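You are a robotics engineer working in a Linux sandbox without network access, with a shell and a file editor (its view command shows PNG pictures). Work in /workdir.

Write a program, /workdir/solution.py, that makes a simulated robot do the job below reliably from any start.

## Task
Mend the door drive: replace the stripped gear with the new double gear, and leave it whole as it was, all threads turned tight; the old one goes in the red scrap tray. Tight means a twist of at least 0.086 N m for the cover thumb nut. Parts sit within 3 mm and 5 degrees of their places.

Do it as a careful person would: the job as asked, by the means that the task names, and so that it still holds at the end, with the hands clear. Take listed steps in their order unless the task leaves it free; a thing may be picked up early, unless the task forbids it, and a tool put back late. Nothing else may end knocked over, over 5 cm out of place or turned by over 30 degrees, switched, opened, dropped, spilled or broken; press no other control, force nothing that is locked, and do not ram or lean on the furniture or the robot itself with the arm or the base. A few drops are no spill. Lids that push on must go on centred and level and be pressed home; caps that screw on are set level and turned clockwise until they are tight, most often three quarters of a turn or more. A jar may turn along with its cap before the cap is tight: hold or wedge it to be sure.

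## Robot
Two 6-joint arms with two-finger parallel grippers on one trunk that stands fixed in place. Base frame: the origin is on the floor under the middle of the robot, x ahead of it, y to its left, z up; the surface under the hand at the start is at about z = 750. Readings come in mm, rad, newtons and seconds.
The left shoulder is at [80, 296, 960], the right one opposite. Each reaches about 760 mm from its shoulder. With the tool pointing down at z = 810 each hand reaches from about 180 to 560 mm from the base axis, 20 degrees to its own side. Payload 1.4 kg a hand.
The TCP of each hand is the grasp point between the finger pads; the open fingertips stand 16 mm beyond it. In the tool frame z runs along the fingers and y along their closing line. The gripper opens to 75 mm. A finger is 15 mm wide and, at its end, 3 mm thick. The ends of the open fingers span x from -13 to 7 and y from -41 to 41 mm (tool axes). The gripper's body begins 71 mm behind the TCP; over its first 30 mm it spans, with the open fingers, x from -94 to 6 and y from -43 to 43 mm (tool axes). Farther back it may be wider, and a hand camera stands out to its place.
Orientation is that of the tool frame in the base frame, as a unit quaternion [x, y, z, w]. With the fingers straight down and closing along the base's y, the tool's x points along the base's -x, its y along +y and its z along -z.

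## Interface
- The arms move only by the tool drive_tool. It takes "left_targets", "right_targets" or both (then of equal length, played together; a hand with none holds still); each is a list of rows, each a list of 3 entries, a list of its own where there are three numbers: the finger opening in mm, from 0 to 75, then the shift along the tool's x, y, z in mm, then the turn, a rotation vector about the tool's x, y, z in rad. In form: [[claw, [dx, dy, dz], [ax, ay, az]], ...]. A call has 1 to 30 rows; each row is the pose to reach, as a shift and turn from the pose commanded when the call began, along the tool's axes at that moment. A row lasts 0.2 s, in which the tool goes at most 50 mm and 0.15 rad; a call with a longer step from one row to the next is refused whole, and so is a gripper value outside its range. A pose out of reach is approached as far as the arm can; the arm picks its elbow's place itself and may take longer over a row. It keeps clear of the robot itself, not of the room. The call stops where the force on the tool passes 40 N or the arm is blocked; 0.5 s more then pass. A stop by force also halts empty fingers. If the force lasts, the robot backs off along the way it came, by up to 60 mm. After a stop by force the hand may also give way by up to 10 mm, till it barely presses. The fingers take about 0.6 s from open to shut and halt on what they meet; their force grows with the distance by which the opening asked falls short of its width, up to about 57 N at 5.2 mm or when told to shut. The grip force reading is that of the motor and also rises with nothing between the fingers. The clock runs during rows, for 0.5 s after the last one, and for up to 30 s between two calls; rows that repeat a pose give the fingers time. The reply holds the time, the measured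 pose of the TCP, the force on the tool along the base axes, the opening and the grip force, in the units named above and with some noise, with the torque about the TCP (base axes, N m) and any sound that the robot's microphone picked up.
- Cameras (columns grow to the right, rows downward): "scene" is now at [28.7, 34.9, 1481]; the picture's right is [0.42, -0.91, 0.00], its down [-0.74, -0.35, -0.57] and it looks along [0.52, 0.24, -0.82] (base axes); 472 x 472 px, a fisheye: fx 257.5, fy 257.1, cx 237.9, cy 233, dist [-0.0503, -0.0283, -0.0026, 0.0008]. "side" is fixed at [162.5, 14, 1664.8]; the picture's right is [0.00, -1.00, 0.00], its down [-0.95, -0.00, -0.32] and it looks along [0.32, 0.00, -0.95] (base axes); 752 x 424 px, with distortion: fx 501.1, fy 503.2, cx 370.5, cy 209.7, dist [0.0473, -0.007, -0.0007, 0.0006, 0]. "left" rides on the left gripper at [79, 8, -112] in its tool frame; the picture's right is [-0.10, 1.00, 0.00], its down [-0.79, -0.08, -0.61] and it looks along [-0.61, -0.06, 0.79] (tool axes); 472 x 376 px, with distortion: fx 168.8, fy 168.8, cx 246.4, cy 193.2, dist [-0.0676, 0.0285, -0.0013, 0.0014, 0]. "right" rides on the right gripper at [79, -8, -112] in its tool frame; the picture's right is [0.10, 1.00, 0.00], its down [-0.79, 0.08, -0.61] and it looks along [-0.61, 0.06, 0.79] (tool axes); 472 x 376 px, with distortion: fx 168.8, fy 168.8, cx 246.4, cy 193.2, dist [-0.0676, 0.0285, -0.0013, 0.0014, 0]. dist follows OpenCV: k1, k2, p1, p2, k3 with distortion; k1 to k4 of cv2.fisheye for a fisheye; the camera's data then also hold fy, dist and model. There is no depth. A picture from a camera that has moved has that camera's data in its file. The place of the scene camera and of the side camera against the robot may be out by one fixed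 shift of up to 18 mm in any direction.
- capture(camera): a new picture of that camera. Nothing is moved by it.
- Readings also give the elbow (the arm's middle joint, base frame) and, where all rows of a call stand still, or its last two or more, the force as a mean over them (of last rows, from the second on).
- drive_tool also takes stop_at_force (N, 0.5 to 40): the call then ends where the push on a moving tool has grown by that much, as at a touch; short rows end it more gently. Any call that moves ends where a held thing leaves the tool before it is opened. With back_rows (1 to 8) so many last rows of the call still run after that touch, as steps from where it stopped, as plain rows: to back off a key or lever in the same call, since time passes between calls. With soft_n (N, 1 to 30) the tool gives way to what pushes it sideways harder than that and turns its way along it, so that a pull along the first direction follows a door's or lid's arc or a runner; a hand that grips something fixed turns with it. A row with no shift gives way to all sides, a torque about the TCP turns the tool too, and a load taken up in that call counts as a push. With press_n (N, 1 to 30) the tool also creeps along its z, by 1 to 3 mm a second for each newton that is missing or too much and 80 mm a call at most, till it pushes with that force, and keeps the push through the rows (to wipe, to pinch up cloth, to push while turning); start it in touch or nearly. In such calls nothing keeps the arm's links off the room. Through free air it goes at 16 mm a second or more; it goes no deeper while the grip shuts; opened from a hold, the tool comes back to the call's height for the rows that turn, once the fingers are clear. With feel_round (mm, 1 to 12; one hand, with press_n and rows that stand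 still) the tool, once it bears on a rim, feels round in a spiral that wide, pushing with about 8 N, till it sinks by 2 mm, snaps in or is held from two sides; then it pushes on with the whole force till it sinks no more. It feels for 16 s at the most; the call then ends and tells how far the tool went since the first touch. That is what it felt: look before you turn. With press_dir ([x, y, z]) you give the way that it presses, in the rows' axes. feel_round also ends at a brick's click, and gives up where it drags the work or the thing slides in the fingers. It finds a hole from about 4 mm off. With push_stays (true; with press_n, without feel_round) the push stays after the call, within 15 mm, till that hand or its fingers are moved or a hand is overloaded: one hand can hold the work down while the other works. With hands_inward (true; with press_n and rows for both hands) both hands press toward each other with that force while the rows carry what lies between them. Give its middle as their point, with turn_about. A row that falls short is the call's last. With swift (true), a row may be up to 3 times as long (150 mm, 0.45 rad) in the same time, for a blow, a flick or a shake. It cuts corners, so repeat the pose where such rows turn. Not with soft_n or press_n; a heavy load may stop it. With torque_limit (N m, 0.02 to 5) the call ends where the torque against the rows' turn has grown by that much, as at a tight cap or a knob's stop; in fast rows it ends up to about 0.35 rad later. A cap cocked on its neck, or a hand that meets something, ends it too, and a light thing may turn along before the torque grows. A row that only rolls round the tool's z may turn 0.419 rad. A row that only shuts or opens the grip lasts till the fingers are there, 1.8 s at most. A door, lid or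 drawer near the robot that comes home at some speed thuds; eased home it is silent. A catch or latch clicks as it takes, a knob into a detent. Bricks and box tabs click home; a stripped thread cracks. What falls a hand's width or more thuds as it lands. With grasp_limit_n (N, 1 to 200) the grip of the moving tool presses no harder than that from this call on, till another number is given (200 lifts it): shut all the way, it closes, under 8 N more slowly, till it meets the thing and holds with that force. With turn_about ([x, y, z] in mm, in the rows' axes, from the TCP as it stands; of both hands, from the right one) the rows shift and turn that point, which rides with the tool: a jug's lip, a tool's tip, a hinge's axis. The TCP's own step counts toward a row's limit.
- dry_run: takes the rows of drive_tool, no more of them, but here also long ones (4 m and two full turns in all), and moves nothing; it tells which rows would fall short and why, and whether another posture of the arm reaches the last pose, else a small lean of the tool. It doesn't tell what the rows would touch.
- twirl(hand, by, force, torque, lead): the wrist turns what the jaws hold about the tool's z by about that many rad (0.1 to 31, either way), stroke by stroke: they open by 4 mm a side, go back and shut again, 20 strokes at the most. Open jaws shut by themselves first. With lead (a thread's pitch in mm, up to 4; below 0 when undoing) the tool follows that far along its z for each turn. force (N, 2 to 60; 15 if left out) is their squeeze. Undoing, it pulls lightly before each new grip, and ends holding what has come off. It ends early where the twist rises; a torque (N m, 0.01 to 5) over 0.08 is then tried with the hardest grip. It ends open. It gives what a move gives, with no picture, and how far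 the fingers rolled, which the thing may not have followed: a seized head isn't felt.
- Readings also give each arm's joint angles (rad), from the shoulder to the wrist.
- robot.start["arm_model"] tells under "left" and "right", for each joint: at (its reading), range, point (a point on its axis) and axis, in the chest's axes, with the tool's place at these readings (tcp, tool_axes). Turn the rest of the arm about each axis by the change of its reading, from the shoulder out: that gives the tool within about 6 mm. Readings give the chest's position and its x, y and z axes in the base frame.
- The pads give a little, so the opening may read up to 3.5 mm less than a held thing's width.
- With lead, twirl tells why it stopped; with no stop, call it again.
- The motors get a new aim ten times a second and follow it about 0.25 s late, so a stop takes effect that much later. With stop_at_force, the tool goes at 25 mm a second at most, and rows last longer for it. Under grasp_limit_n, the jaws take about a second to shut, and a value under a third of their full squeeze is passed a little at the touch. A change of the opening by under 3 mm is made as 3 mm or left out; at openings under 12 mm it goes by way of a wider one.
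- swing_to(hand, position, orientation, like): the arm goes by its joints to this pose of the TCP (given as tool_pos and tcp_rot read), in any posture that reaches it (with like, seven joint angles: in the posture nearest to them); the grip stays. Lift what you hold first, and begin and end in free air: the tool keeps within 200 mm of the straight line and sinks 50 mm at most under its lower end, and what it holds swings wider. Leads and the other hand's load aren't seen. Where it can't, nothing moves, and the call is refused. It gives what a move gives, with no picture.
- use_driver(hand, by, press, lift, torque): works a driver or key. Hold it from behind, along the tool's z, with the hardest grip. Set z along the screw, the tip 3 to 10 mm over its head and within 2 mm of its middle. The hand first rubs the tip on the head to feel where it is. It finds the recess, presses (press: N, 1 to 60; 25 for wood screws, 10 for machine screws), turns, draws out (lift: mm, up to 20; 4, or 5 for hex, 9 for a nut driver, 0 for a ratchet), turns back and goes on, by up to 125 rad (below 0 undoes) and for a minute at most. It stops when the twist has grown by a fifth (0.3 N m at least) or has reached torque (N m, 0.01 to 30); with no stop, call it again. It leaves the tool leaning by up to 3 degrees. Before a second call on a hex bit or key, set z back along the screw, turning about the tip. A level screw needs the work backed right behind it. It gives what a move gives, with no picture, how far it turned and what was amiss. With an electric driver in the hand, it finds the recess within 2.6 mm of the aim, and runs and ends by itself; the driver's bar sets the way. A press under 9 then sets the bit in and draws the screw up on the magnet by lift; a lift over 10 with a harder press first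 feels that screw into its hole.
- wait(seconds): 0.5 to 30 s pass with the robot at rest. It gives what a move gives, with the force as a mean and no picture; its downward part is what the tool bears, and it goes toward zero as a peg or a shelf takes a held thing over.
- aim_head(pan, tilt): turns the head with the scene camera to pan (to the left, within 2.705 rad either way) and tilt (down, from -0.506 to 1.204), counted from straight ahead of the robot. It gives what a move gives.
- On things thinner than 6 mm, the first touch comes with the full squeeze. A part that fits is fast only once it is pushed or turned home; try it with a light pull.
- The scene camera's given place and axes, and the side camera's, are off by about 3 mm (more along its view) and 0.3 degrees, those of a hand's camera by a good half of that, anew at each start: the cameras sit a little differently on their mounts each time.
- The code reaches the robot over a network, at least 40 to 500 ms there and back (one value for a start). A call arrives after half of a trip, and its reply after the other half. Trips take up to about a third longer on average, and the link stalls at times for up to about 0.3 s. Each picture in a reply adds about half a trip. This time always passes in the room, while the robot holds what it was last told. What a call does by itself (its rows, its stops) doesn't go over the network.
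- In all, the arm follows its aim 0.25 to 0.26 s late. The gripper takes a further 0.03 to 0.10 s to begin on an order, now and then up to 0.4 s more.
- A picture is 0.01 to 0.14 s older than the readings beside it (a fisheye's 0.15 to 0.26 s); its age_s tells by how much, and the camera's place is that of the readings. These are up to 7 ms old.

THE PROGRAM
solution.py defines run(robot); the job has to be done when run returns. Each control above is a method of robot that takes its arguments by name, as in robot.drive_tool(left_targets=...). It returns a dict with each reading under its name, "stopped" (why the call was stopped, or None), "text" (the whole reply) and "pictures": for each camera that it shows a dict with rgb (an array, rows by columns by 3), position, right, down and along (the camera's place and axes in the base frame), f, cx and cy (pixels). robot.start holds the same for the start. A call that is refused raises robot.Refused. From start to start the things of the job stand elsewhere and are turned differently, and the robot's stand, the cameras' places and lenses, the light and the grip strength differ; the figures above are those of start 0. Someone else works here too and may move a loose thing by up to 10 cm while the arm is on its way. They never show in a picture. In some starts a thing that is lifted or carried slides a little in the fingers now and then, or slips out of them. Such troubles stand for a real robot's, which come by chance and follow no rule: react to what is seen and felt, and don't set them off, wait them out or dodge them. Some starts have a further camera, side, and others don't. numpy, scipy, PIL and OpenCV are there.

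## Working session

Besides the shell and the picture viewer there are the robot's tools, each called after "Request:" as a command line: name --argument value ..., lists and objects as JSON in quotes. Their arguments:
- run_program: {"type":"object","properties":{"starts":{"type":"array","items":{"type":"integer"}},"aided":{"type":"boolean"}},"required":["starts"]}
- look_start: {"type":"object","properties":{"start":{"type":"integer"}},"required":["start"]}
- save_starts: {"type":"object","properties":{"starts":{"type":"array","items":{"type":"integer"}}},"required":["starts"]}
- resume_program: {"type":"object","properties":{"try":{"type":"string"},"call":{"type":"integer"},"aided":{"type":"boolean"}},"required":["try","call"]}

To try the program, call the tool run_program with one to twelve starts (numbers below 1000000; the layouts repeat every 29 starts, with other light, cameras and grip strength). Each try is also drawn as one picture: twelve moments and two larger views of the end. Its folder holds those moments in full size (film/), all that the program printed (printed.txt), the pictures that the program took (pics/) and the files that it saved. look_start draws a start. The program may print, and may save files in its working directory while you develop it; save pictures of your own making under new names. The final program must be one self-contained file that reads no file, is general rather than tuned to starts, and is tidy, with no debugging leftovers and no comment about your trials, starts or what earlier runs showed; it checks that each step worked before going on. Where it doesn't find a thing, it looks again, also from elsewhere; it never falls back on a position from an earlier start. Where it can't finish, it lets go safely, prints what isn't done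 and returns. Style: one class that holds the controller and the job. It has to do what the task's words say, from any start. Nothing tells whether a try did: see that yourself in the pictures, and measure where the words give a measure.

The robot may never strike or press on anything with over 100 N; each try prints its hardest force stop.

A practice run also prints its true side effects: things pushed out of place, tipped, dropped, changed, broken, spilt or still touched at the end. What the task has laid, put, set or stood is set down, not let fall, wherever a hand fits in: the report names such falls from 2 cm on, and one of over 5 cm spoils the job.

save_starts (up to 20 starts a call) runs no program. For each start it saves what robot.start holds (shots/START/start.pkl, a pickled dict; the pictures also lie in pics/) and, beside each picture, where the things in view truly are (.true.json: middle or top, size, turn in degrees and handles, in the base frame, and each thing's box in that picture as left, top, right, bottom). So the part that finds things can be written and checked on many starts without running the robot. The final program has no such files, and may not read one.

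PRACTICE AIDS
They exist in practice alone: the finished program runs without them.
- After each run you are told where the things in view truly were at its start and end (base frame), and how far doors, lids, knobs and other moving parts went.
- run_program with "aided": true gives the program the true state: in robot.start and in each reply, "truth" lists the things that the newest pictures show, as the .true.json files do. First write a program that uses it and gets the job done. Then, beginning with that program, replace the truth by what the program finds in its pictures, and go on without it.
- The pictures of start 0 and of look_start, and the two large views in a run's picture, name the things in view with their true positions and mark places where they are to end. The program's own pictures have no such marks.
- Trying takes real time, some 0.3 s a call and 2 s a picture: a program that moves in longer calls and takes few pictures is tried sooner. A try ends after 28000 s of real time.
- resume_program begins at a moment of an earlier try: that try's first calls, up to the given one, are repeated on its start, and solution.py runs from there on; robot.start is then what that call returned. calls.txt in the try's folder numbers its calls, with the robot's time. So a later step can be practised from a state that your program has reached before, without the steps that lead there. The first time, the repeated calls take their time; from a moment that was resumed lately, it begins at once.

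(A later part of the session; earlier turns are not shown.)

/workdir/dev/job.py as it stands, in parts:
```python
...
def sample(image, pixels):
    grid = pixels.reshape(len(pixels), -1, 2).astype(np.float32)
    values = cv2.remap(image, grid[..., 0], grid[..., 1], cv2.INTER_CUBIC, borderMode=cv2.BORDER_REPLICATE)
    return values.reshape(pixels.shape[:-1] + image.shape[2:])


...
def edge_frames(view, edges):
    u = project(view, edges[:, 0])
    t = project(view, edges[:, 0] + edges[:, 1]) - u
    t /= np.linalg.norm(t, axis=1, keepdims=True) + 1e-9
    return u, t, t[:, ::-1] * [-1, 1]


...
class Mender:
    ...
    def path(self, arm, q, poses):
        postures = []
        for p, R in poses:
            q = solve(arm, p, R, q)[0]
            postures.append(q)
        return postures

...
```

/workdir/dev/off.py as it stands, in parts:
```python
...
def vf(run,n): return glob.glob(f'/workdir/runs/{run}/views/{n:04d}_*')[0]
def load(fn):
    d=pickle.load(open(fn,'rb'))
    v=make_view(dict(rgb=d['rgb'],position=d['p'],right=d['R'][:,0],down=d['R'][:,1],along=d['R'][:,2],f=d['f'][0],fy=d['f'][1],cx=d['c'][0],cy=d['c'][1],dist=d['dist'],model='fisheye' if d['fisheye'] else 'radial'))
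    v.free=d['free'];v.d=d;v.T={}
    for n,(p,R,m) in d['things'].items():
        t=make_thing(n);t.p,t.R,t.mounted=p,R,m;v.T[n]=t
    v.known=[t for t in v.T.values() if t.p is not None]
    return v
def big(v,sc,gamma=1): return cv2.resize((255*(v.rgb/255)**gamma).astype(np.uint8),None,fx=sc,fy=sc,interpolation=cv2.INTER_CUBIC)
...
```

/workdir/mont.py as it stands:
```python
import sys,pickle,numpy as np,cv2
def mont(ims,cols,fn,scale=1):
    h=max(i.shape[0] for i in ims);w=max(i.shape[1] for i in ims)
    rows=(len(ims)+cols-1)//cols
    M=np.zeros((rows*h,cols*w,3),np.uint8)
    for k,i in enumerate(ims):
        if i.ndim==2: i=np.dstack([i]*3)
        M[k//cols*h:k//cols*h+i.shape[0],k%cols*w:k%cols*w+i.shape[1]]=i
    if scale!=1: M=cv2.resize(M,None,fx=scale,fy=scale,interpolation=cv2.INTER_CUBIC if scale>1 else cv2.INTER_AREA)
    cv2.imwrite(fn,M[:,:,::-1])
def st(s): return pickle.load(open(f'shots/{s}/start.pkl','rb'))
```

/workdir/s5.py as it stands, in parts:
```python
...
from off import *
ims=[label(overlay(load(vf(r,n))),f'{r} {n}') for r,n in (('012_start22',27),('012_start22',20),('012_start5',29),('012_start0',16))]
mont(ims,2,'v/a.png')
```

View /workdir/v/a.png

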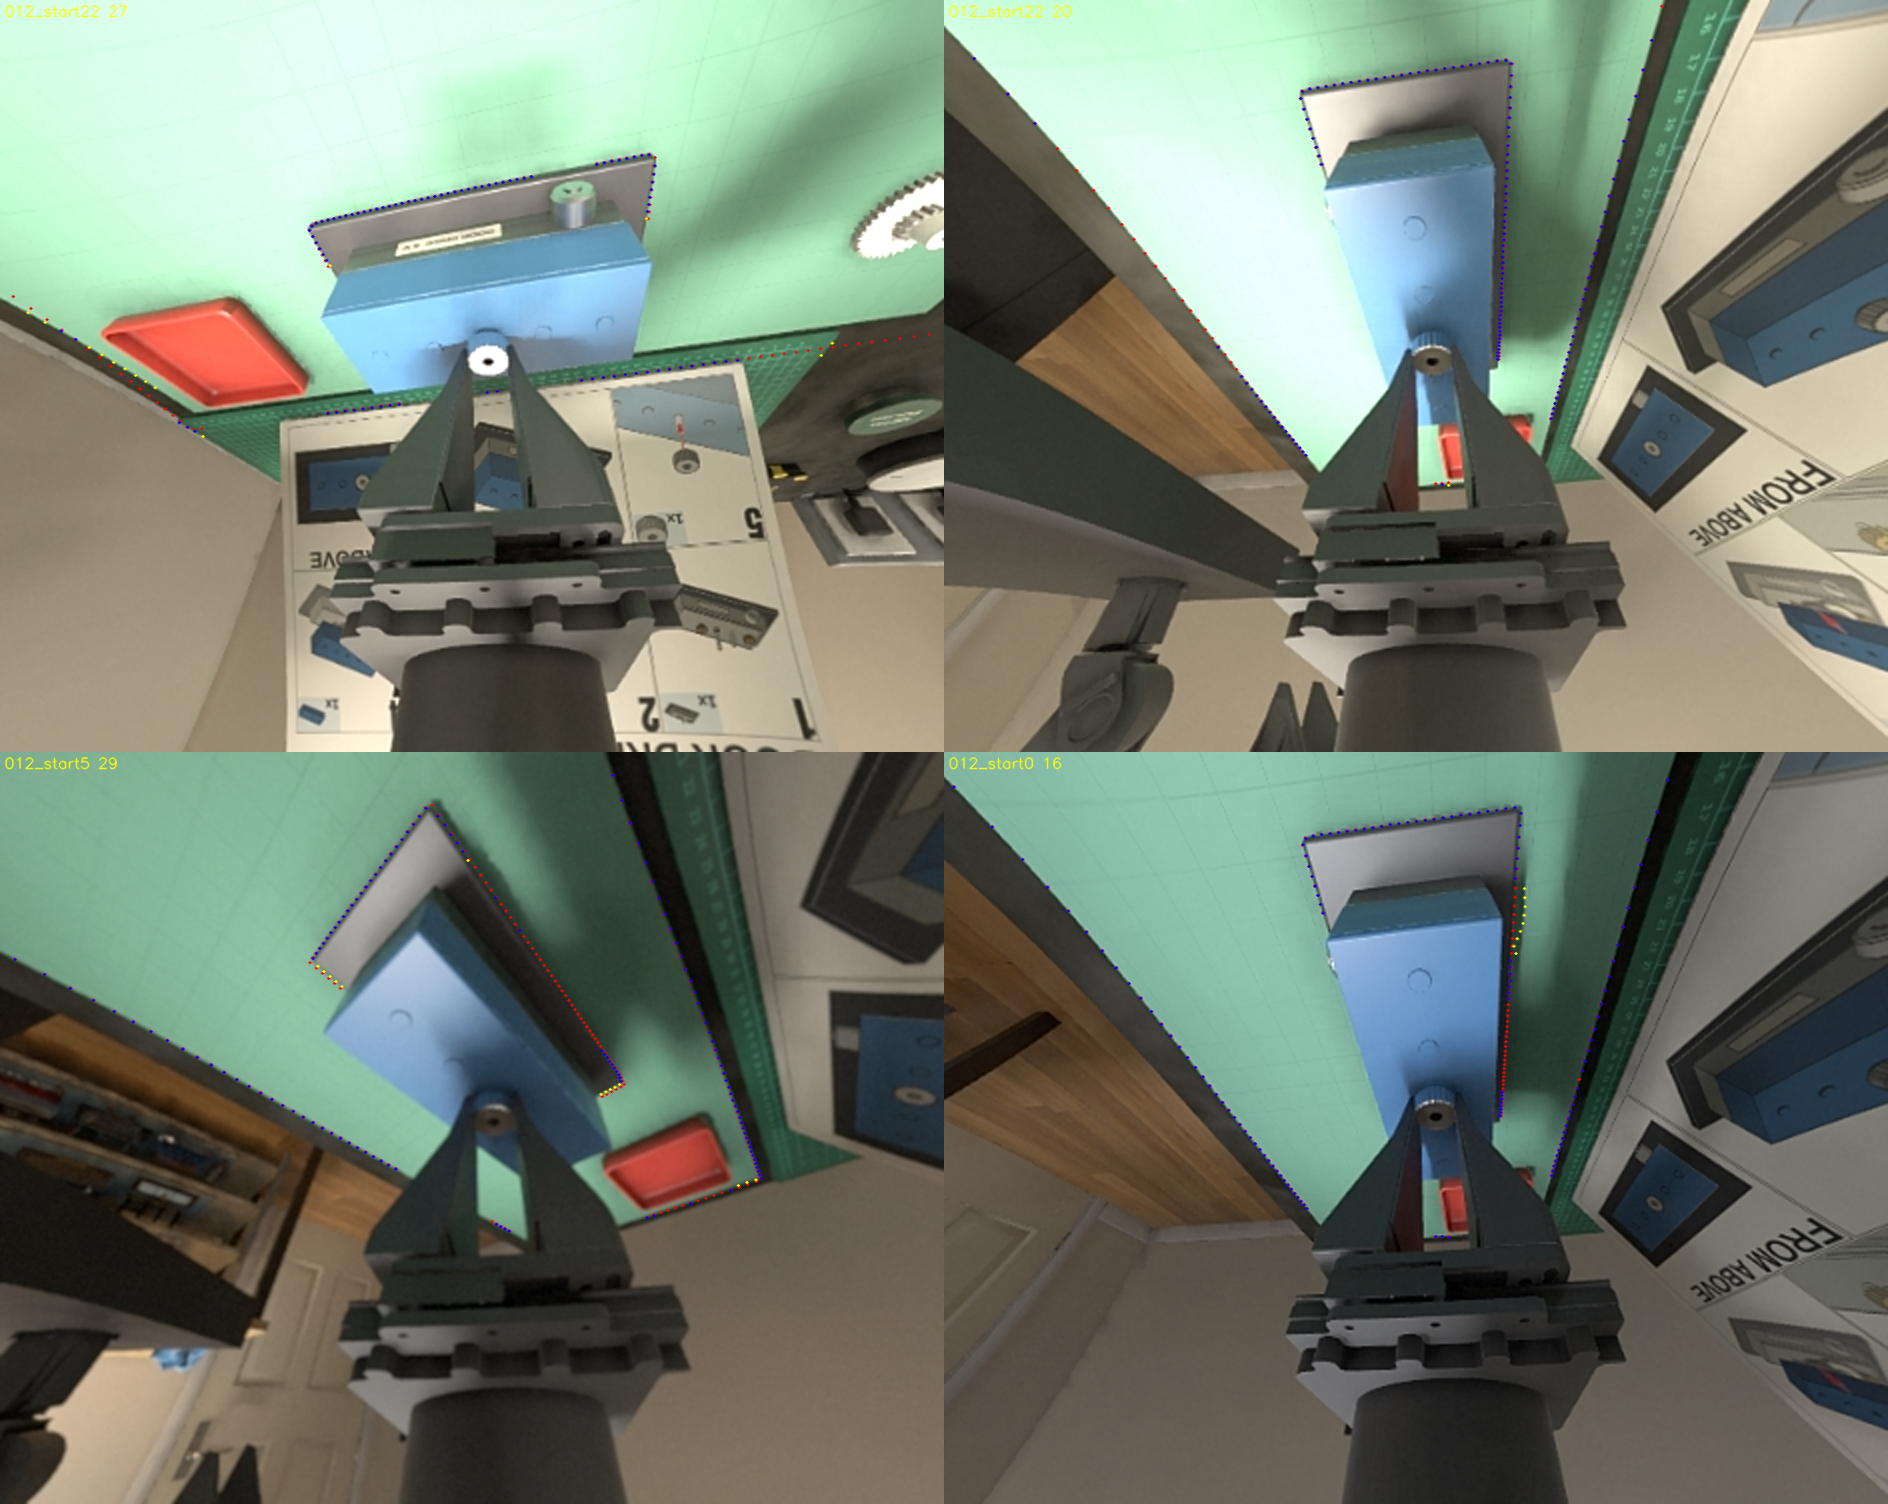

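```bash
cd /workdir; cat > s6.py <<'E'
import sys;sys.path.insert(0,'dev')
from off import *
np.set_printoptions(precision=2,suppress=True,linewidth=220)
def prof(v,P,T,tag):
    e=np.array([[P,T]],float);u,t,n=edge_frames(v,e);s=np.arange(-5,5.1,1)
    line=u[:,None]+s[:,None]*n[:,None];rgb=sample(v.rgb,line)[0];lg=sample(v.log,line)[0]
    print(tag,u[0]);print('  R',rgb[:,0].round());print('  G',rgb[:,1].round());print('  B',rgb[:,2].round());print('  gr',lg[:,1]-lg[:,0]);print('  gb',lg[:,1]-lg[:,2]);print('  green',sample(v.green[0],line)[0])
v=load(vf('012_start5',29));d=v.T['drive'].p
prof(v,d+[-20,42,0],[-.4,0,0],'5 back edge shadow');prof(v,d+[-75,42,0],[-.4,0,0],'5 back edge near')
v=load(vf('012_start0',16));d=v.T['drive'].p
prof(v,d+[-40,42,0],[-.4,0,0],'0 back edge');prof(v,d+[10,42,0],[-.4,0,0],'0 back edge');prof(v,d+[-85.8,0,0],[0,-.4,0],'0 near end')
v=load(vf('012_start22',20));prof(v,[-30,-128,0],[.4,0,0],'22 front glare');prof(v,[-30,128,0],[-.4,0,0],'22 back')
ims=[]
for r,n in (('012_start5',29),('012_start0',16),('012_start22',20)):
    v=load(vf(r,n));ims+=[big(v,4,.6)[80:1000,550:1400],cv2.resize((np.clip((v.log[...,1]*2-v.log[...,0]-v.log[...,2])*.5*255+60,0,255)).astype(np.uint8),None,fx=4,fy=4)[80:1000,550:1400]]
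mont(ims,3,'v/a.png',.75)
E
python3 s6.py
```

```text
5 back edge shadow [264.8   96.36]
  R [24. 26. 26. 23. 22. 26. 25. 25. 27. 31. 33.]
  G [22. 25. 26. 25. 27. 33. 38. 40. 43. 46. 51.]
  B [21. 24. 24. 21. 22. 26. 28. 29. 33. 36. 38.]
  gr [-0.04 -0.03  0.01  0.07  0.15  0.24  0.32  0.37  0.37  0.37  0.38]
  gb [0.07 0.06 0.08 0.12 0.16 0.2  0.24 0.26 0.25 0.24 0.25]
  green [ 0.    0.    0.    0.   -0.    0.01  0.17  0.3   0.44  0.61  0.85]
5 back edge near [224.94  39.53]
  R [129. 116.  84.  49.  37.  37.  32.  28.  34.  51.  72.]
  G [127. 114.  83.  51.  44.  48.  46.  45.  55.  78. 105.]
  B [123. 110.  79.  47.  37.  39.  36.  33.  41.  61.  84.]
  gr [-0.02 -0.01 -0.01  0.04  0.13  0.23  0.32  0.4   0.42  0.39  0.37]
  gb [0.03 0.03 0.05 0.08 0.14 0.19 0.23 0.26 0.26 0.23 0.22]
  green [ 0.    0.    0.   -0.01  0.2   0.66  0.64  0.79  1.03  1.    1.  ]
0 back edge [282.21  91.4 ]
  R [78. 53. 13. 17. 24. 18. 17. 30. 26. 26. 23.]
  G [117.  78.  23.  19.  23.  19.  22.  41.  42.  44.  43.]
  B [163. 109.  37.  22.  23.  17.  18.  35.  33.  35.  34.]
  gr [0.39 0.38 0.34 0.16 0.03 0.08 0.2  0.3  0.38 0.45 0.48]
  gb [-0.32 -0.33 -0.31 -0.18 -0.01  0.08  0.13  0.16  0.19  0.2   0.2 ]
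  green [ 0.    0.    0.    0.    0.   -0.   -0.01  0.08  0.38  0.48  0.7 ]
0 back edge [279.58 136.65]
  R [70. 73. 36.  9. 14. 11. 15. 18. 17. 18. 19.]
  G [114. 108.  57.  16.  15.  14.  20.  28.  30.  31.  32.]
  B [164. 150.  83.  27.  17.  12.  17.  23.  24.  25.  25.]
  gr [0.45 0.41 0.41 0.34 0.18 0.15 0.23 0.34 0.41 0.43 0.43]
  gb [-0.35 -0.33 -0.35 -0.32 -0.14  0.05  0.14  0.18  0.19  0.2   0.21]
  green [0. 0. 0. 0. 0. 0. 0. 0. 0. 0. 0.]
0 near end [232.45  34.5 ]
  R [126. 113.  75.  45.  37.  62.  82.  86.  93.  92.  96.]
  G [127. 115.  78.  50.  50.  87. 118. 131. 141. 141. 147.]
  B [132. 119.  80.  50.  45.  76. 102. 111. 120. 121. 126.]
  gr [0.01 0.02 0.04 0.11 0.23 0.31 0.35 0.39 0.4  0.41 0.41]
  gb [-0.04 -0.04 -0.03  0.01  0.08  0.12  0.14  0.15  0.15  0.15  0.15]
  green [ 0.    0.   -0.04  0.16  0.75  1.06  1.    1.    1.    1.    1.  ]
22 front glare [ 95.9  120.95]
  R [216. 216. 215. 217. 214. 116.  88. 100. 100. 100.  99.]
  G [255. 255. 255. 256. 250. 139.  92.  95.  93.  93.  91.]
  B [237. 237. 236. 236. 223. 110.  71.  78.  76.  76.  76.]
  gr [ 0.16  0.16  0.16  0.16  0.15  0.14  0.06 -0.03 -0.06 -0.07 -0.07]
  gb [0.07 0.07 0.08 0.09 0.12 0.18 0.22 0.21 0.19 0.18 0.18]
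  green [ 0.43  0.42  0.43  0.4   0.36  0.26 -0.01  0.    0.    0.    0.  ]
22 back [333.75  91.19]
  R [ 97.  99. 101. 100. 111.  80.  33.  28.  33.  34.  33.]
  G [144. 145. 146. 146. 151. 108.  44.  29.  30.  31.  29.]
  B [107. 109. 110. 109. 118.  83.  28.  20.  23.  24.  23.]
  gr [ 0.37  0.36  0.36  0.34  0.31  0.28  0.23  0.09 -0.04 -0.08 -0.08]
  gb [0.28 0.28 0.27 0.27 0.25 0.26 0.31 0.3  0.23 0.2  0.19]
  green [ 1.    1.    1.    1.    1.    1.03  0.81  0.15 -0.03  0.    0.  ]
```

View /workdir/v/a.png

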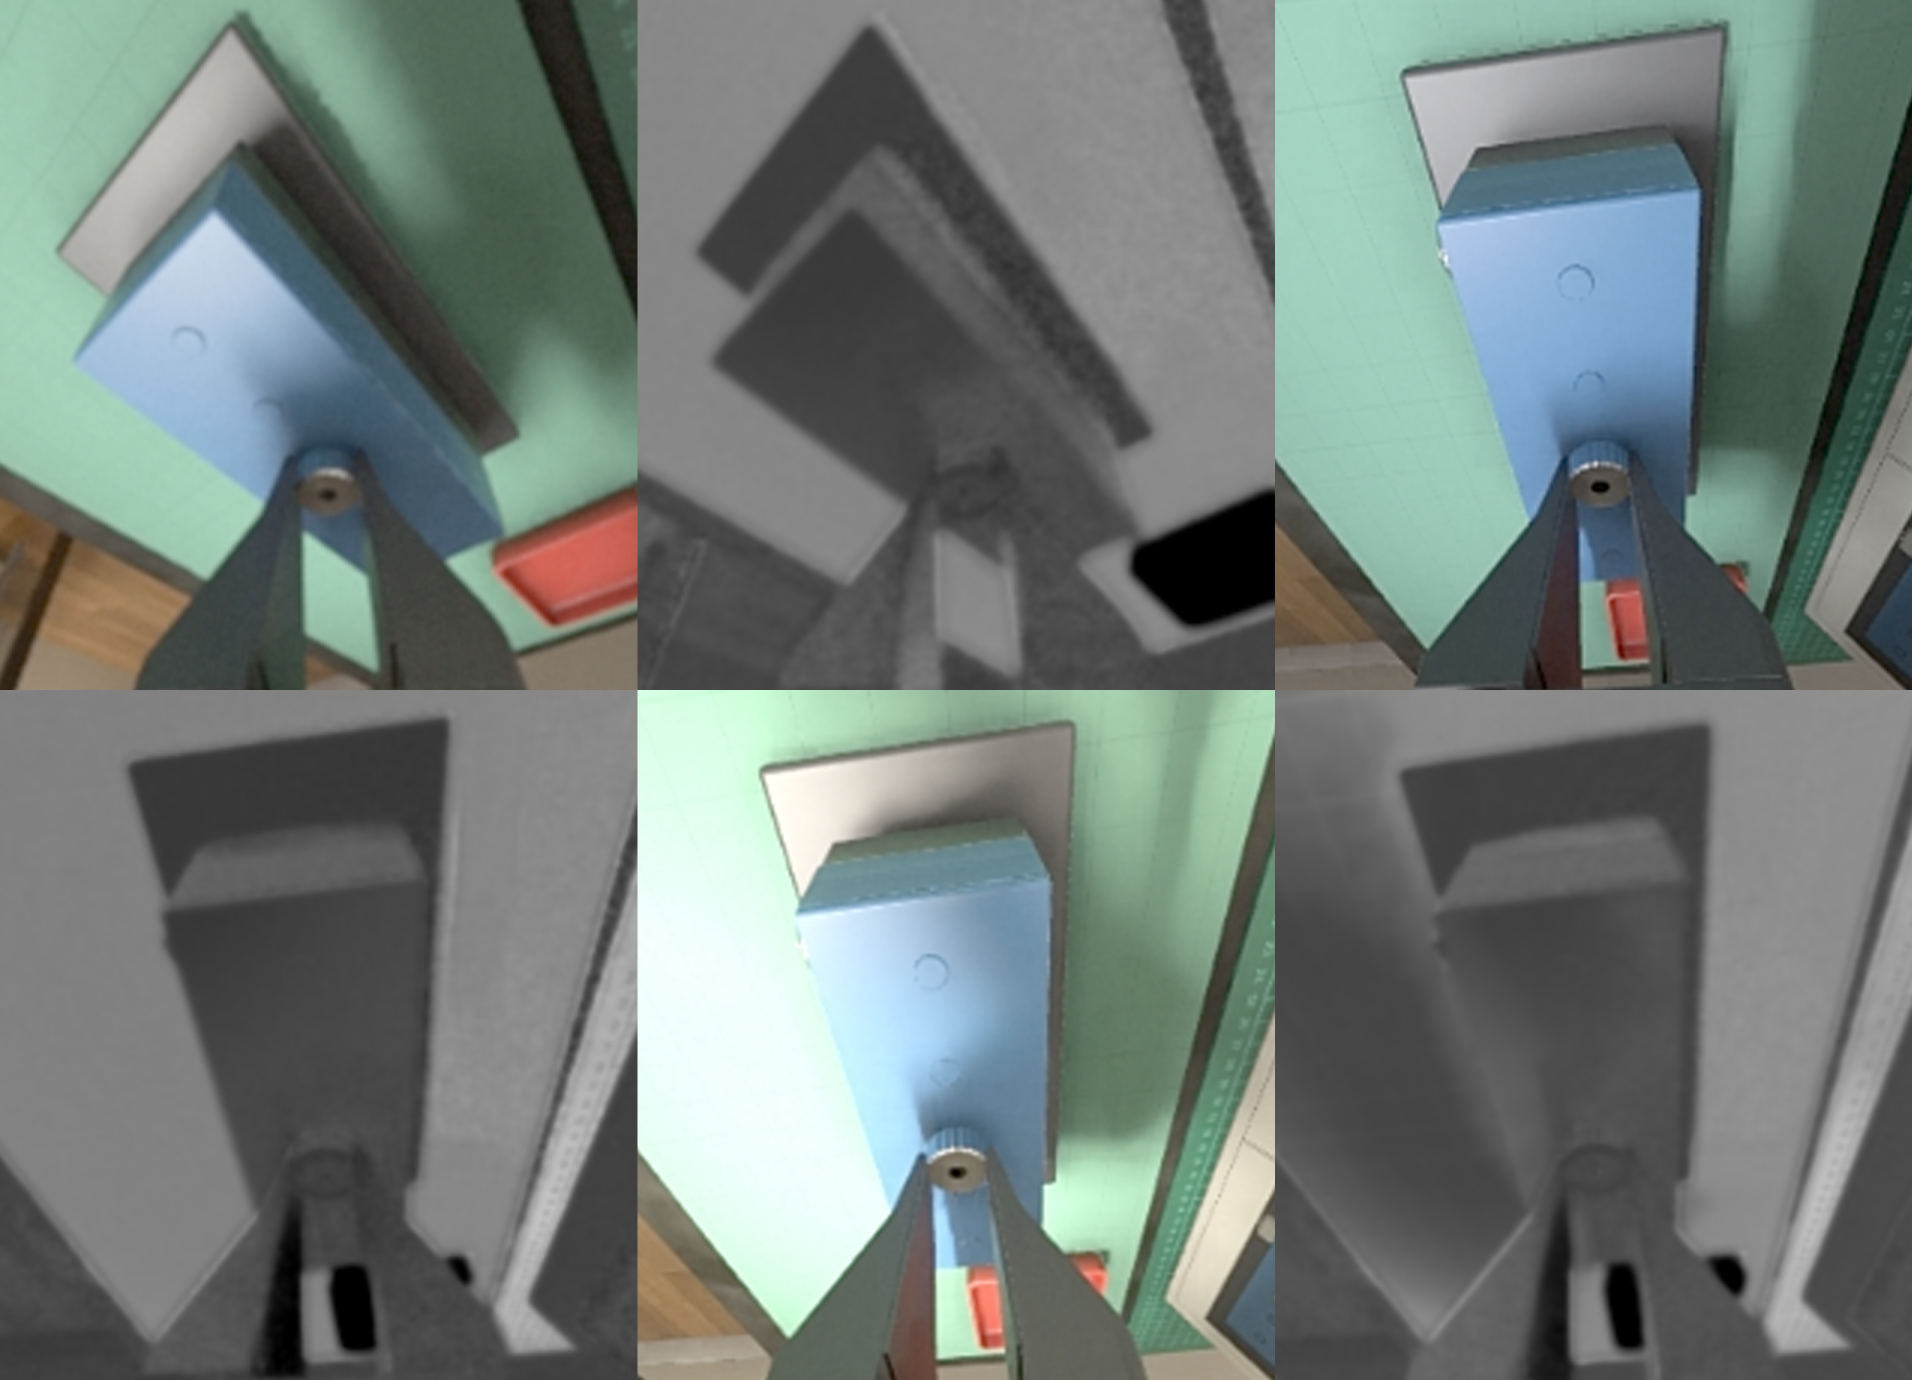

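```bash
cd /workdir; ls; wc dev/job.py; sed -n 1,420p dev/job.py
```

```text
an1.py
an10.py
an2.py
an3.py
an4.py
an5.py
an6.py
an7.py
an8.py
an9.py
bun1.pkl
bun1.py
cam.py
col.py
dev
feas.py
feas2.py
fit0.py
fit1.py
kin.py
mont.py
pics
runs
s1.py
s2.py
s3.py
s4.py
s5.py
s6.py
shots
solution.py
start0
t1.py
tab.py
v
 1152  6762 55004 dev/job.py
"""Mends the door drive: nut, cover and gears off, the new double gear in, all back on, the old gear into the tray.

The arms are soft and their readings are off by degrees, so every hand picture is fitted to the outlines of
the board and the drive. That gives the hand's true pose. All poses are in the board's frame: the origin is on
its top, x runs along it and y away from the robot. Lengths are in mm, angles in rad.
"""
from types import SimpleNamespace

import cv2
import numpy as np
from scipy.spatial.transform import Rotation

UP = np.array([0.0, 0.0, 1.0])
BOARD_TOP = 758.0
JOINTS = [0, 1, 3, 4, 5, 6]
JOINT_FRICTION = np.array([0.005, 0.015, 0.010, 0.008, 0.005, 0.006])
BEND_RANGE = np.array([1.0, 0.7, 0.7, 0.7, 0.7, 2.5])
LEANS = np.radians([12, 19, 26, 33, 40])
STUD_TOP = 76.0
THREAD_PITCH = 0.8
TWIST = 0.15
# Where parts are laid aside if there is room, from the drive's middle.
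NUT_PLACE, GEAR_PLACE, COVER_PLACE, HAND_OVER_PLACE = (-140, -10), (-135, 50), (10, -105), (-125, -90)


def block(x, y, low, high):
    return np.array([[i * x, j * y, z] for i in (-1, 1) for j in (-1, 1) for z in (low, high)], float)


def drum(radius, low, high):
    return np.array([[radius * np.cos(a), radius * np.sin(a), z]
                     for a in np.arange(24) * np.pi / 12 for z in (low, high)])


# A thing's shape is a list of convex solids. A part also has: its seat on the drive, its height when it rests
# on the tip of its shaft, where on it the fingers go, how wide it is there, the opening and the squeeze for it.
DOUBLE_GEAR = dict(shape=[drum(18.8, 0, 5), drum(7.5, 5, 12), drum(6, 12, 25)], colour="plain", radius=19,
                   seat=(-25, 0, 36), perch=62.0, grip=20, width=11.7, claw=32, squeeze=57)
THINGS = {
    "board": dict(shape=[block(300, 128, -0.01, 0)], colour="green"),
    "drive": dict(shape=[block(85.8, 42, 0, 8.7), block(68, 27, 8, 32), block(63.5, 22.5, 32, 35.3)], colour="plain"),
    "works": dict(shape=[drum(8, 36, 48) - [51, 0, 0], drum(2, 36, 62) - [25, 0, 0], drum(3, 36, 77),
                         drum(8, 36, 48) + [24, 0, 0], block(10, 10, 8, 32) - [45, 33, 0]], seat=(0, 0, 0)),
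    "tray": dict(shape=[block(48, 43, 0, 18)], colour="red"),
    "cover": dict(shape=[block(68, 27, 0, 33.5)], colour="blue",
                  seat=(0, 0, 33), perch=44.5, grip=19, width=54, claw=75, squeeze=20),
    "nut": dict(shape=[drum(8.8, 0, 13)], colour="plain", radius=9,
                seat=(0, 0, 67), perch=STUD_TOP, grip=10, width=16.7, claw=38, squeeze=30),
    "output gear": dict(shape=[drum(16.8, 0, 5), drum(6, 5, 18)], colour="plain", radius=17,
                        seat=(0, 0, 43), perch=STUD_TOP, grip=14, width=12, claw=32, squeeze=57),
    "old gear": DOUBLE_GEAR,
    "new gear": DOUBLE_GEAR,
}


class Trouble(Exception):
    """A step can't be done."""


class Dropped(Trouble):
    """A part has left the fingers."""


# ---------------------------------------------------------------- geometry

def turn(vector):
    return cv2.Rodrigues(np.asarray(vector, float))[0]


def turn_of(matrix):
    return Rotation.from_matrix(matrix).as_rotvec()


def spin(yaw):
    return turn([0, 0, yaw])


def yaw_of(matrix):
    return np.arctan2(matrix[1, 0], matrix[0, 0])


def wrap(angle, period=2 * np.pi):
    return (angle + period / 2) % period - period / 2


def hand_axes(heading, lean):
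    """Tool axes with the camera looking along `heading` and the fingers leaning that way."""
    return spin(heading) @ turn([0, -lean, 0]) @ np.diag([-1.0, 1.0, -1.0])


def heading_of(tool):
    return np.arctan2(-tool[0, 1], tool[1, 1])


def make_thing(name):
    thing = SimpleNamespace(name=name, p=None, R=np.eye(3), radius=None, mounted=False, rise=0.0)
    vars(thing).update(THINGS[name])
    return thing


def placed(thing):
    return [solid @ thing.R.T + thing.p for solid in thing.shape]


def lattice(xs, ys, zs):
    return np.stack(np.meshgrid(xs, ys, zs), -1).reshape(-1, 3).astype(float)


def finger_points(opening, side):
    """Points on one finger, in the tool's frame."""
    z = np.array([17, 5, -8, -20, -44, -68])
    back, thick = np.interp(-z, [-17, 68], [-13, -70]), np.interp(-z, [-17, 20, 68], [4, 16, 30])
    return np.concatenate([lattice([b, b / 2, 8], side * (opening / 2 + np.array([0, t])), [h])
                           for h, b, t in zip(z, back, thick)])


def hand_points(opening):
    """Points on the fingers, the gripper's body and its camera, in the tool's frame."""
    return np.concatenate([finger_points(opening, -1), finger_points(opening, 1),
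                           lattice(np.linspace(-94, 20, 6), np.linspace(-44, 44, 5), [-71]),
                           lattice([55, 79, 103], [-30, 0, 30], [-90, -125])])


def gap(points, thing):
    """How far the points stay from the boxes round a thing's solids."""
    local = (points - thing.p) @ thing.R
    return min(np.linalg.norm(np.maximum(0, np.maximum(s.min(0) - local, local - s.max(0))), axis=-1).min()
               for s in thing.shape)


# ---------------------------------------------------------------- kinematics

def forward(arm, q):
    """Tool position, tool axes and Jacobian at the joint angles q."""
    R, t, points, axes = np.eye(3), np.zeros(3), [], []
    for point, axis, angle in zip(arm.points, arm.axes, q - arm.zero):
        points.append(R @ point + t)
        axes.append(R @ axis)
        Q = turn(axis * angle)
        t, R = t + R @ (point - Q @ point), R @ Q
    p = R @ arm.tcp + t
    return p, R @ arm.tool, np.hstack([np.cross(axes, p - np.array(points)), axes]).T


def inverse(arm, p, R, q, limits=(-9, 9)):
    """Joint angles near q that give the pose, and by how much they miss it. At a limit the tool's lean gives."""
    weight = np.array([1, 1, 1, 80, 80, 80.0])
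    q = np.clip(q, *limits)
    for _ in range(30):
        at, axes, J = forward(arm, q)
        miss, J = np.r_[p - at, turn_of(R @ axes.T)] * weight, J * weight[:, None]
        free = np.ones(6, bool)
        for _ in range(3):
            step = np.linalg.solve((J * free).T @ (J * free) + 2 * np.eye(6), (J * free).T @ miss)
            free &= ~((q <= limits[0]) & (step < 0) | (q >= limits[1]) & (step > 0))
        if np.abs(step).max() < 1e-5:
            break
        q = np.clip(q + step * min(1, 0.3 / np.abs(step).max()), *limits)
    return q, np.abs(miss).max()


def likeness(postures, others):
    return np.exp(-0.5 * (((postures[..., None, :] - others) / BEND_RANGE) ** 2).sum(-1))


def bend(arm, q):
    """How far the true joint angles lie from the readings q, by the pictures so far."""
    return (arm.bend_mean + likeness(q, arm.postures) @ arm.bend_weights
            + arm.bend_rest * np.exp(-0.5 * (((q - arm.bend_at) / BEND_RANGE / 0.25) ** 2).sum()))


def learn_bend(arm, offset, lasting):
    """Take in an offset seen at the present posture; one that isn't lasting counts until the next one."""
    if lasting:
        arm.postures, arm.offsets = np.vstack([arm.postures, arm.q]), np.vstack([arm.offsets, offset])
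        arm.bend_mean = arm.offsets.mean(0)
        arm.bend_weights = np.linalg.solve(likeness(arm.postures, arm.postures) + 0.02 * np.eye(len(arm.postures)),
                                           arm.offsets - arm.bend_mean)
    arm.bend_at = arm.q
    arm.bend_rest = arm.bend_rest + offset - bend(arm, arm.q)


def true_pose(arm, q):
    return forward(arm, q + bend(arm, q))[:2]


def solve(arm, p, R, q, margin=0.0):
    """Joint readings near q at which the tool truly has the pose, and by how much they miss it."""
    for _ in range(2):
        offset = bend(arm, q)
        q, miss = inverse(arm, p, R, q + offset, arm.limits + offset + [[margin], [-margin]])
        q = q - offset
    return q, miss


def radial(arm, p):
    """The heading that points from the arm's shoulder to p."""
    return np.arctan2(*(p - arm.points[0])[1::-1])


def posture(arm, p, R, margin=0.0):
    """As `solve`, for a pose anywhere."""
    q = inverse(arm, p, hand_axes(radial(arm, p), LEANS[1]), arm.zero, arm.limits)[0]
    return solve(arm, p, R, q, margin)


def reaches(arm, p, R):
    return posture(arm, p, R, 0.04)[1] < 0.3


# ---------------------------------------------------------------- pictures

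def make_view(picture):
    """A picture with its camera and, for each colour, a map of where it is and one whose edges are sharp."""
    rgb = picture["rgb"].astype(np.float32)
    soft = cv2.GaussianBlur(rgb, (0, 0), 0.8) + 6
    log = np.log(soft)
    gr, gb = log[..., 1] - log[..., 0], log[..., 1] - log[..., 2]
    green = np.minimum.reduce([(gr - 0.1) / 0.15, gb / 0.1, (0.8 - gr) / 0.15, (soft[..., 1] - 40) / 20]).clip(0, 1)
    blue = np.minimum((gr - gb - 0.25) / 0.2, (0.02 - gb) / 0.1).clip(0, 1)
    red = np.minimum((-gr - 0.35) / 0.2, (0.55 - gb) / 0.2).clip(0, 1)
    excess = rgb @ np.float32([-0.62, 1, -0.38])
    axes = np.array([picture["right"], picture["down"], picture["along"]]).T
    return SimpleNamespace(
        rgb=rgb, log=log, green=(green, excess), plain=(1 - green, -excess), blue=(blue, rgb[..., 2] - rgb[..., 1]),
        red=(red, rgb[..., 0] - rgb[..., 1]), free=np.ones(rgb.shape[:2], np.uint8),
        p=np.array(picture["position"], float), R=Rotation.from_matrix(axes).as_matrix(),
        f=np.array([picture["f"], picture.get("fy", picture["f"])]), c=np.array([picture["cx"], picture["cy"]]),
        dist=np.array(picture.get("dist", np.zeros(5)), float), fisheye=picture.get("model") == "fisheye")


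def project(view, points):
    X, k = (np.asarray(points, float) - view.p) @ view.R, view.dist
    if view.fisheye:
        r = np.hypot(X[..., 0], X[..., 1]) + 1e-9
        a = np.arctan2(r, X[..., 2])
        gain = a * (1 + k[0] * a ** 2 + k[1] * a ** 4 + k[2] * a ** 6 + k[3] * a ** 8) / r
        u, unseen = X[..., :2] * gain[..., None], a > 1.1
    else:
        z = np.maximum(X[..., 2], 1e-3)
        x, y = X[..., 0] / z, X[..., 1] / z
        r2 = x * x + y * y
        gain = 1 + r2 * (k[0] + r2 * (k[1] + r2 * k[4]))
        u = np.stack([x * gain + 2 * k[2] * x * y + k[3] * (r2 + 2 * x * x),
                      y * gain + k[2] * (r2 + 2 * y * y) + 2 * k[3] * x * y], -1)
        unseen = r2 > 4
    return np.where(unseen[..., None], 20.0, u) * view.f + view.c


def sample(image, pixels):
    grid = pixels.reshape(len(pixels), -1, 2).astype(np.float32)
    values = cv2.remap(image, grid[..., 0], grid[..., 1], cv2.INTER_CUBIC, borderMode=cv2.BORDER_REPLICATE)
    return values.reshape(pixels.shape[:-1] + image.shape[2:])


def in_sight(view, pixels):
    h, w = view.free.shape
    i = np.clip(pixels.round().astype(int), 0, [w - 1, h - 1])
    return (pixels > 3).all(-1) & (pixels < [w - 4, h - 4]).all(-1) & (view.free[i[..., 1], i[..., 0]] > 0)


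def mask_out(view, points):
    pixels = project(view, points)
    pixels = pixels[np.abs(pixels).max(1) < 2000]
    if len(pixels) > 2:
        cv2.fillConvexPoly(view.free, cv2.convexHull(pixels.round().astype(np.int32)), 0)


def plan(view, colour, xs, ys, z):
    """A colour's map as if seen from straight above at height z: the points, the map and what is in sight."""
    points = lattice(xs, ys, [z]).reshape(len(ys), len(xs), 3)
    pixels = project(view, points)
    seen = in_sight(view, pixels)
    return points, sample(getattr(view, colour)[0], pixels).clip(0, 1) * seen, seen


def shadow(eye, points):
    """Where the points appear on the plane z = 0, as seen from `eye`."""
    return eye[:2] + (points[..., :2] - eye[:2]) * eye[2] / np.maximum(eye[2] - points[..., 2:], 1)


def hull(eye, solid):
    """The corners of a convex solid that make up its outline, anticlockwise."""
    return solid[cv2.convexHull(shadow(eye, solid).astype(np.float32), returnPoints=False)[:, 0]]


def clearance(eye, points, solid):
    """How far outside the solid's outline the points appear."""
    corners = shadow(eye, hull(eye, solid))
    sides = np.roll(corners, -1, 0) - corners
    normals = sides[:, ::-1] * [1, -1] / (np.linalg.norm(sides, axis=1, keepdims=True) + 1e-9)
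    return (shadow(eye, points) @ normals.T - (corners * normals).sum(1)).max(-1)


def outline(view, thing, others, step):
    """Points and tangents along a thing's outline, where it is in sight and no other thing is in line with it."""
    solids, parts = placed(thing), []
    rivals = [(solid, 1) for solid in solids] + [(solid, 3) for other in others for solid in placed(other)]
    for solid in solids:
        corners = hull(view.p, solid)
        corners = np.vstack([corners, corners[:1]])
        run = np.r_[0, np.cumsum(np.linalg.norm(np.diff(shadow(view.p, corners), axis=0), axis=1))]
        at = np.arange(step / 2, run[-1], step)
        a, b = (np.column_stack([np.interp(at + s, run, column) for column in corners.T]) for s in (-0.2, 0.2))
        keep = in_sight(view, project(view, a))
        for rival, margin in rivals:
            if rival is not solid:
                keep &= clearance(view.p, a, rival) > margin
        parts.append(np.stack([(a + b) / 2, b - a], 1)[keep])
    return np.concatenate(parts)


def edge_frames(view, edges):
    u = project(view, edges[:, 0])
    t = project(view, edges[:, 0] + edges[:, 1]) - u
    t /= np.linalg.norm(t, axis=1, keepdims=True) + 1e-9
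    return u, t, t[:, ::-1] * [-1, 1]


def find_edges(view, edges, colour, reach):
    """Where the colour falls off across the model's edges: their points, and the pixels and normals found."""
    if not len(edges):
        return np.zeros((0, 3)), np.zeros((0, 2)), np.zeros((0, 2))
    inside, sharp = getattr(view, colour)
    u, t, n = edge_frames(view, edges)
    s = np.arange(-reach - 1.5, reach + 1.51, 0.5)
    profile = sample(inside, u[:, None] + s[:, None] * n[:, None])
    fall, s = profile[:, :-6] - profile[:, 6:], s[3:-3]
    best = np.argmax(fall * (1 - 0.3 * np.abs(s) / reach), 1)
    e, s = u + s[best, None] * n, np.arange(-2.5, 2.51, 0.5)
    for _ in range(3):
        line = e[:, None] + s[:, None] * n[:, None]
        profile = sum(sample(sharp, line + k * t[:, None]) for k in (-1, 0, 1)) / 3
        slope = np.maximum(-np.diff(profile), 0) ** 2 + 1e-9
        e = e + (slope @ (s[1:] - 0.25) / slope.sum(1))[:, None] * n
    found = (fall[np.arange(len(u)), best] > 0.45) & (profile[:, :2].mean(1) - profile[:, -2:].mean(1) > 8)
    found &= in_sight(view, e)
    return edges[found, 0], e[found], n[found]


def fit(residual, x, steps, stiffness, scale):
    """Robust Gauss-Newton fit from x, drawn towards zero; gives the solution and its residuals."""
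    stiffness = np.diag(stiffness)
    for _ in range(4):
        r = residual(x)
        J = np.array([(residual(x + d) - r) / d.sum() for d in np.diag(steps)]).T
        w = 1 / (1 + (r / scale) ** 2)
        x = x - np.linalg.solve(J.T @ (J * w[:, None]) + stiffness, J.T @ (w * r) + stiffness @ x)
    return x, residual(x)


def fit_thing(view, thing, others, free_height=False):
    """Shift and turn a thing until its outline lies on the picture's edges; gives the share of it that does."""
    p, R, x = thing.p, thing.R, np.zeros(4)
    stiffness = [1e-3, 1e-3, 1e-3 if free_height else 1e6, 1e9 if thing.radius else 1]
    for reach, scale in ((8, 3), (4, 1.5), (2, 0.8), (2, 0.8)):
        edges = outline(view, thing, others, 1.5 if thing.radius else 4)
        if thing.colour == "plain":
            edges = edges[clearance(view.p, edges[:, 0], THINGS["board"]["shape"][0]) < -3]
        points, e, n = find_edges(view, edges, thing.colour, reach)
        if len(points) < 8:
            return 0
        local = (points - thing.p) @ thing.R

        def residual(x):
            thing.p, thing.R = p + x[:3], spin(x[3]) @ R
            return ((project(view, local @ thing.R.T + thing.p) - e) * n).sum(1)

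        x, r = fit(residual, x, [1e-2, 1e-2, 1e-2, 1e-4], stiffness, scale)
    spread = np.linalg.eigvalsh(n.T @ n)[0]
    return (np.abs(r) < 1.5).sum() / len(edges) if spread > 1.5 else 0


def round_guesses(view, thing, others):
    """Places on the board where a patch of a round thing's size and colour lies."""
    step = 2.0
    points, plain, seen = plan(view, "plain", np.arange(-330, 331, step), np.arange(-160, 161, step), 4)
    seen &= clearance(view.p, points, THINGS["board"]["shape"][0]) < -3
    for solid in (solid for other in others for solid in placed(other)):
        seen &= clearance(view.p, points, solid) > 2
    reach = np.arange(-40, 41, step)
    away = np.hypot(*np.meshgrid(reach, reach))
    zones = away < 0.8 * thing.radius, (away > thing.radius + 4) & (away < thing.radius + 12)

    def mean(image, zone):
        count = cv2.filter2D(seen.astype(float), -1, zone.astype(float))
        return cv2.filter2D(image * seen.astype(float), -1, zone.astype(float)) / np.maximum(count, 0.4 * zone.sum())

    score = mean(plain, zones[0]) + mean(1 - plain, zones[1]) - 1
    light = sample(view.log, project(view, points))
    red, green, blue = (mean(light[..., i] - light[seen & (plain < 0.1), i].mean(), zones[0]) for i in range(3))
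    tan = red - blue > 0.55
    score *= {"old gear": tan, "output gear": ~tan & (green < -0.4), "new gear": ~tan & (green > -0.4),
              "nut": ~tan}[thing.name]
    score *= (np.abs(points[..., :2]) < [296, 124]).all(-1)
    for _ in range(3):
        best = np.unravel_index(score.argmax(), score.shape)
        if score[best] < 0.4:
            break
        yield points[best] * [1, 1, 0], thing.R
        score[np.linalg.norm(points - points[best], axis=-1) < 2 * thing.radius] = 0


def box_guesses(view, thing, base):
    """The place and turn of the largest patch of a thing's colour over the board."""
    z = base + 0.7 * thing.shape[0][:, 2].max()
    points, colour, _ = plan(view, thing.colour, np.arange(-310, 311, 2), np.arange(-140, 131, 2), z)
    patches = cv2.morphologyEx((colour > 0.5).astype(np.uint8), cv2.MORPH_OPEN, np.ones((5, 5), np.uint8))
    count, labels, stats, _ = cv2.connectedComponentsWithStats(patches)
    for label in 1 + np.argsort(-stats[1:, cv2.CC_STAT_AREA])[:2]:
        (x, y), (a, b), angle = cv2.minAreaRect(points[labels == label, :2].astype(np.float32))
        yaw = wrap(np.radians(angle) + (a < b) * np.pi / 2, np.pi)
        for turned in (yaw, wrap(yaw + np.pi / 2, np.pi)):
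            yield np.array([x, y, base]), spin(turned)


def find_board(view):
    """The place and turn of the light green oblong ahead of the robot, and the share of it that is seen."""
    step, best = 6.0, (-1, None, None)
    points, green, _ = plan(view, "green", np.arange(-100, 1100, step), np.arange(-700, 700, step), 0)
```

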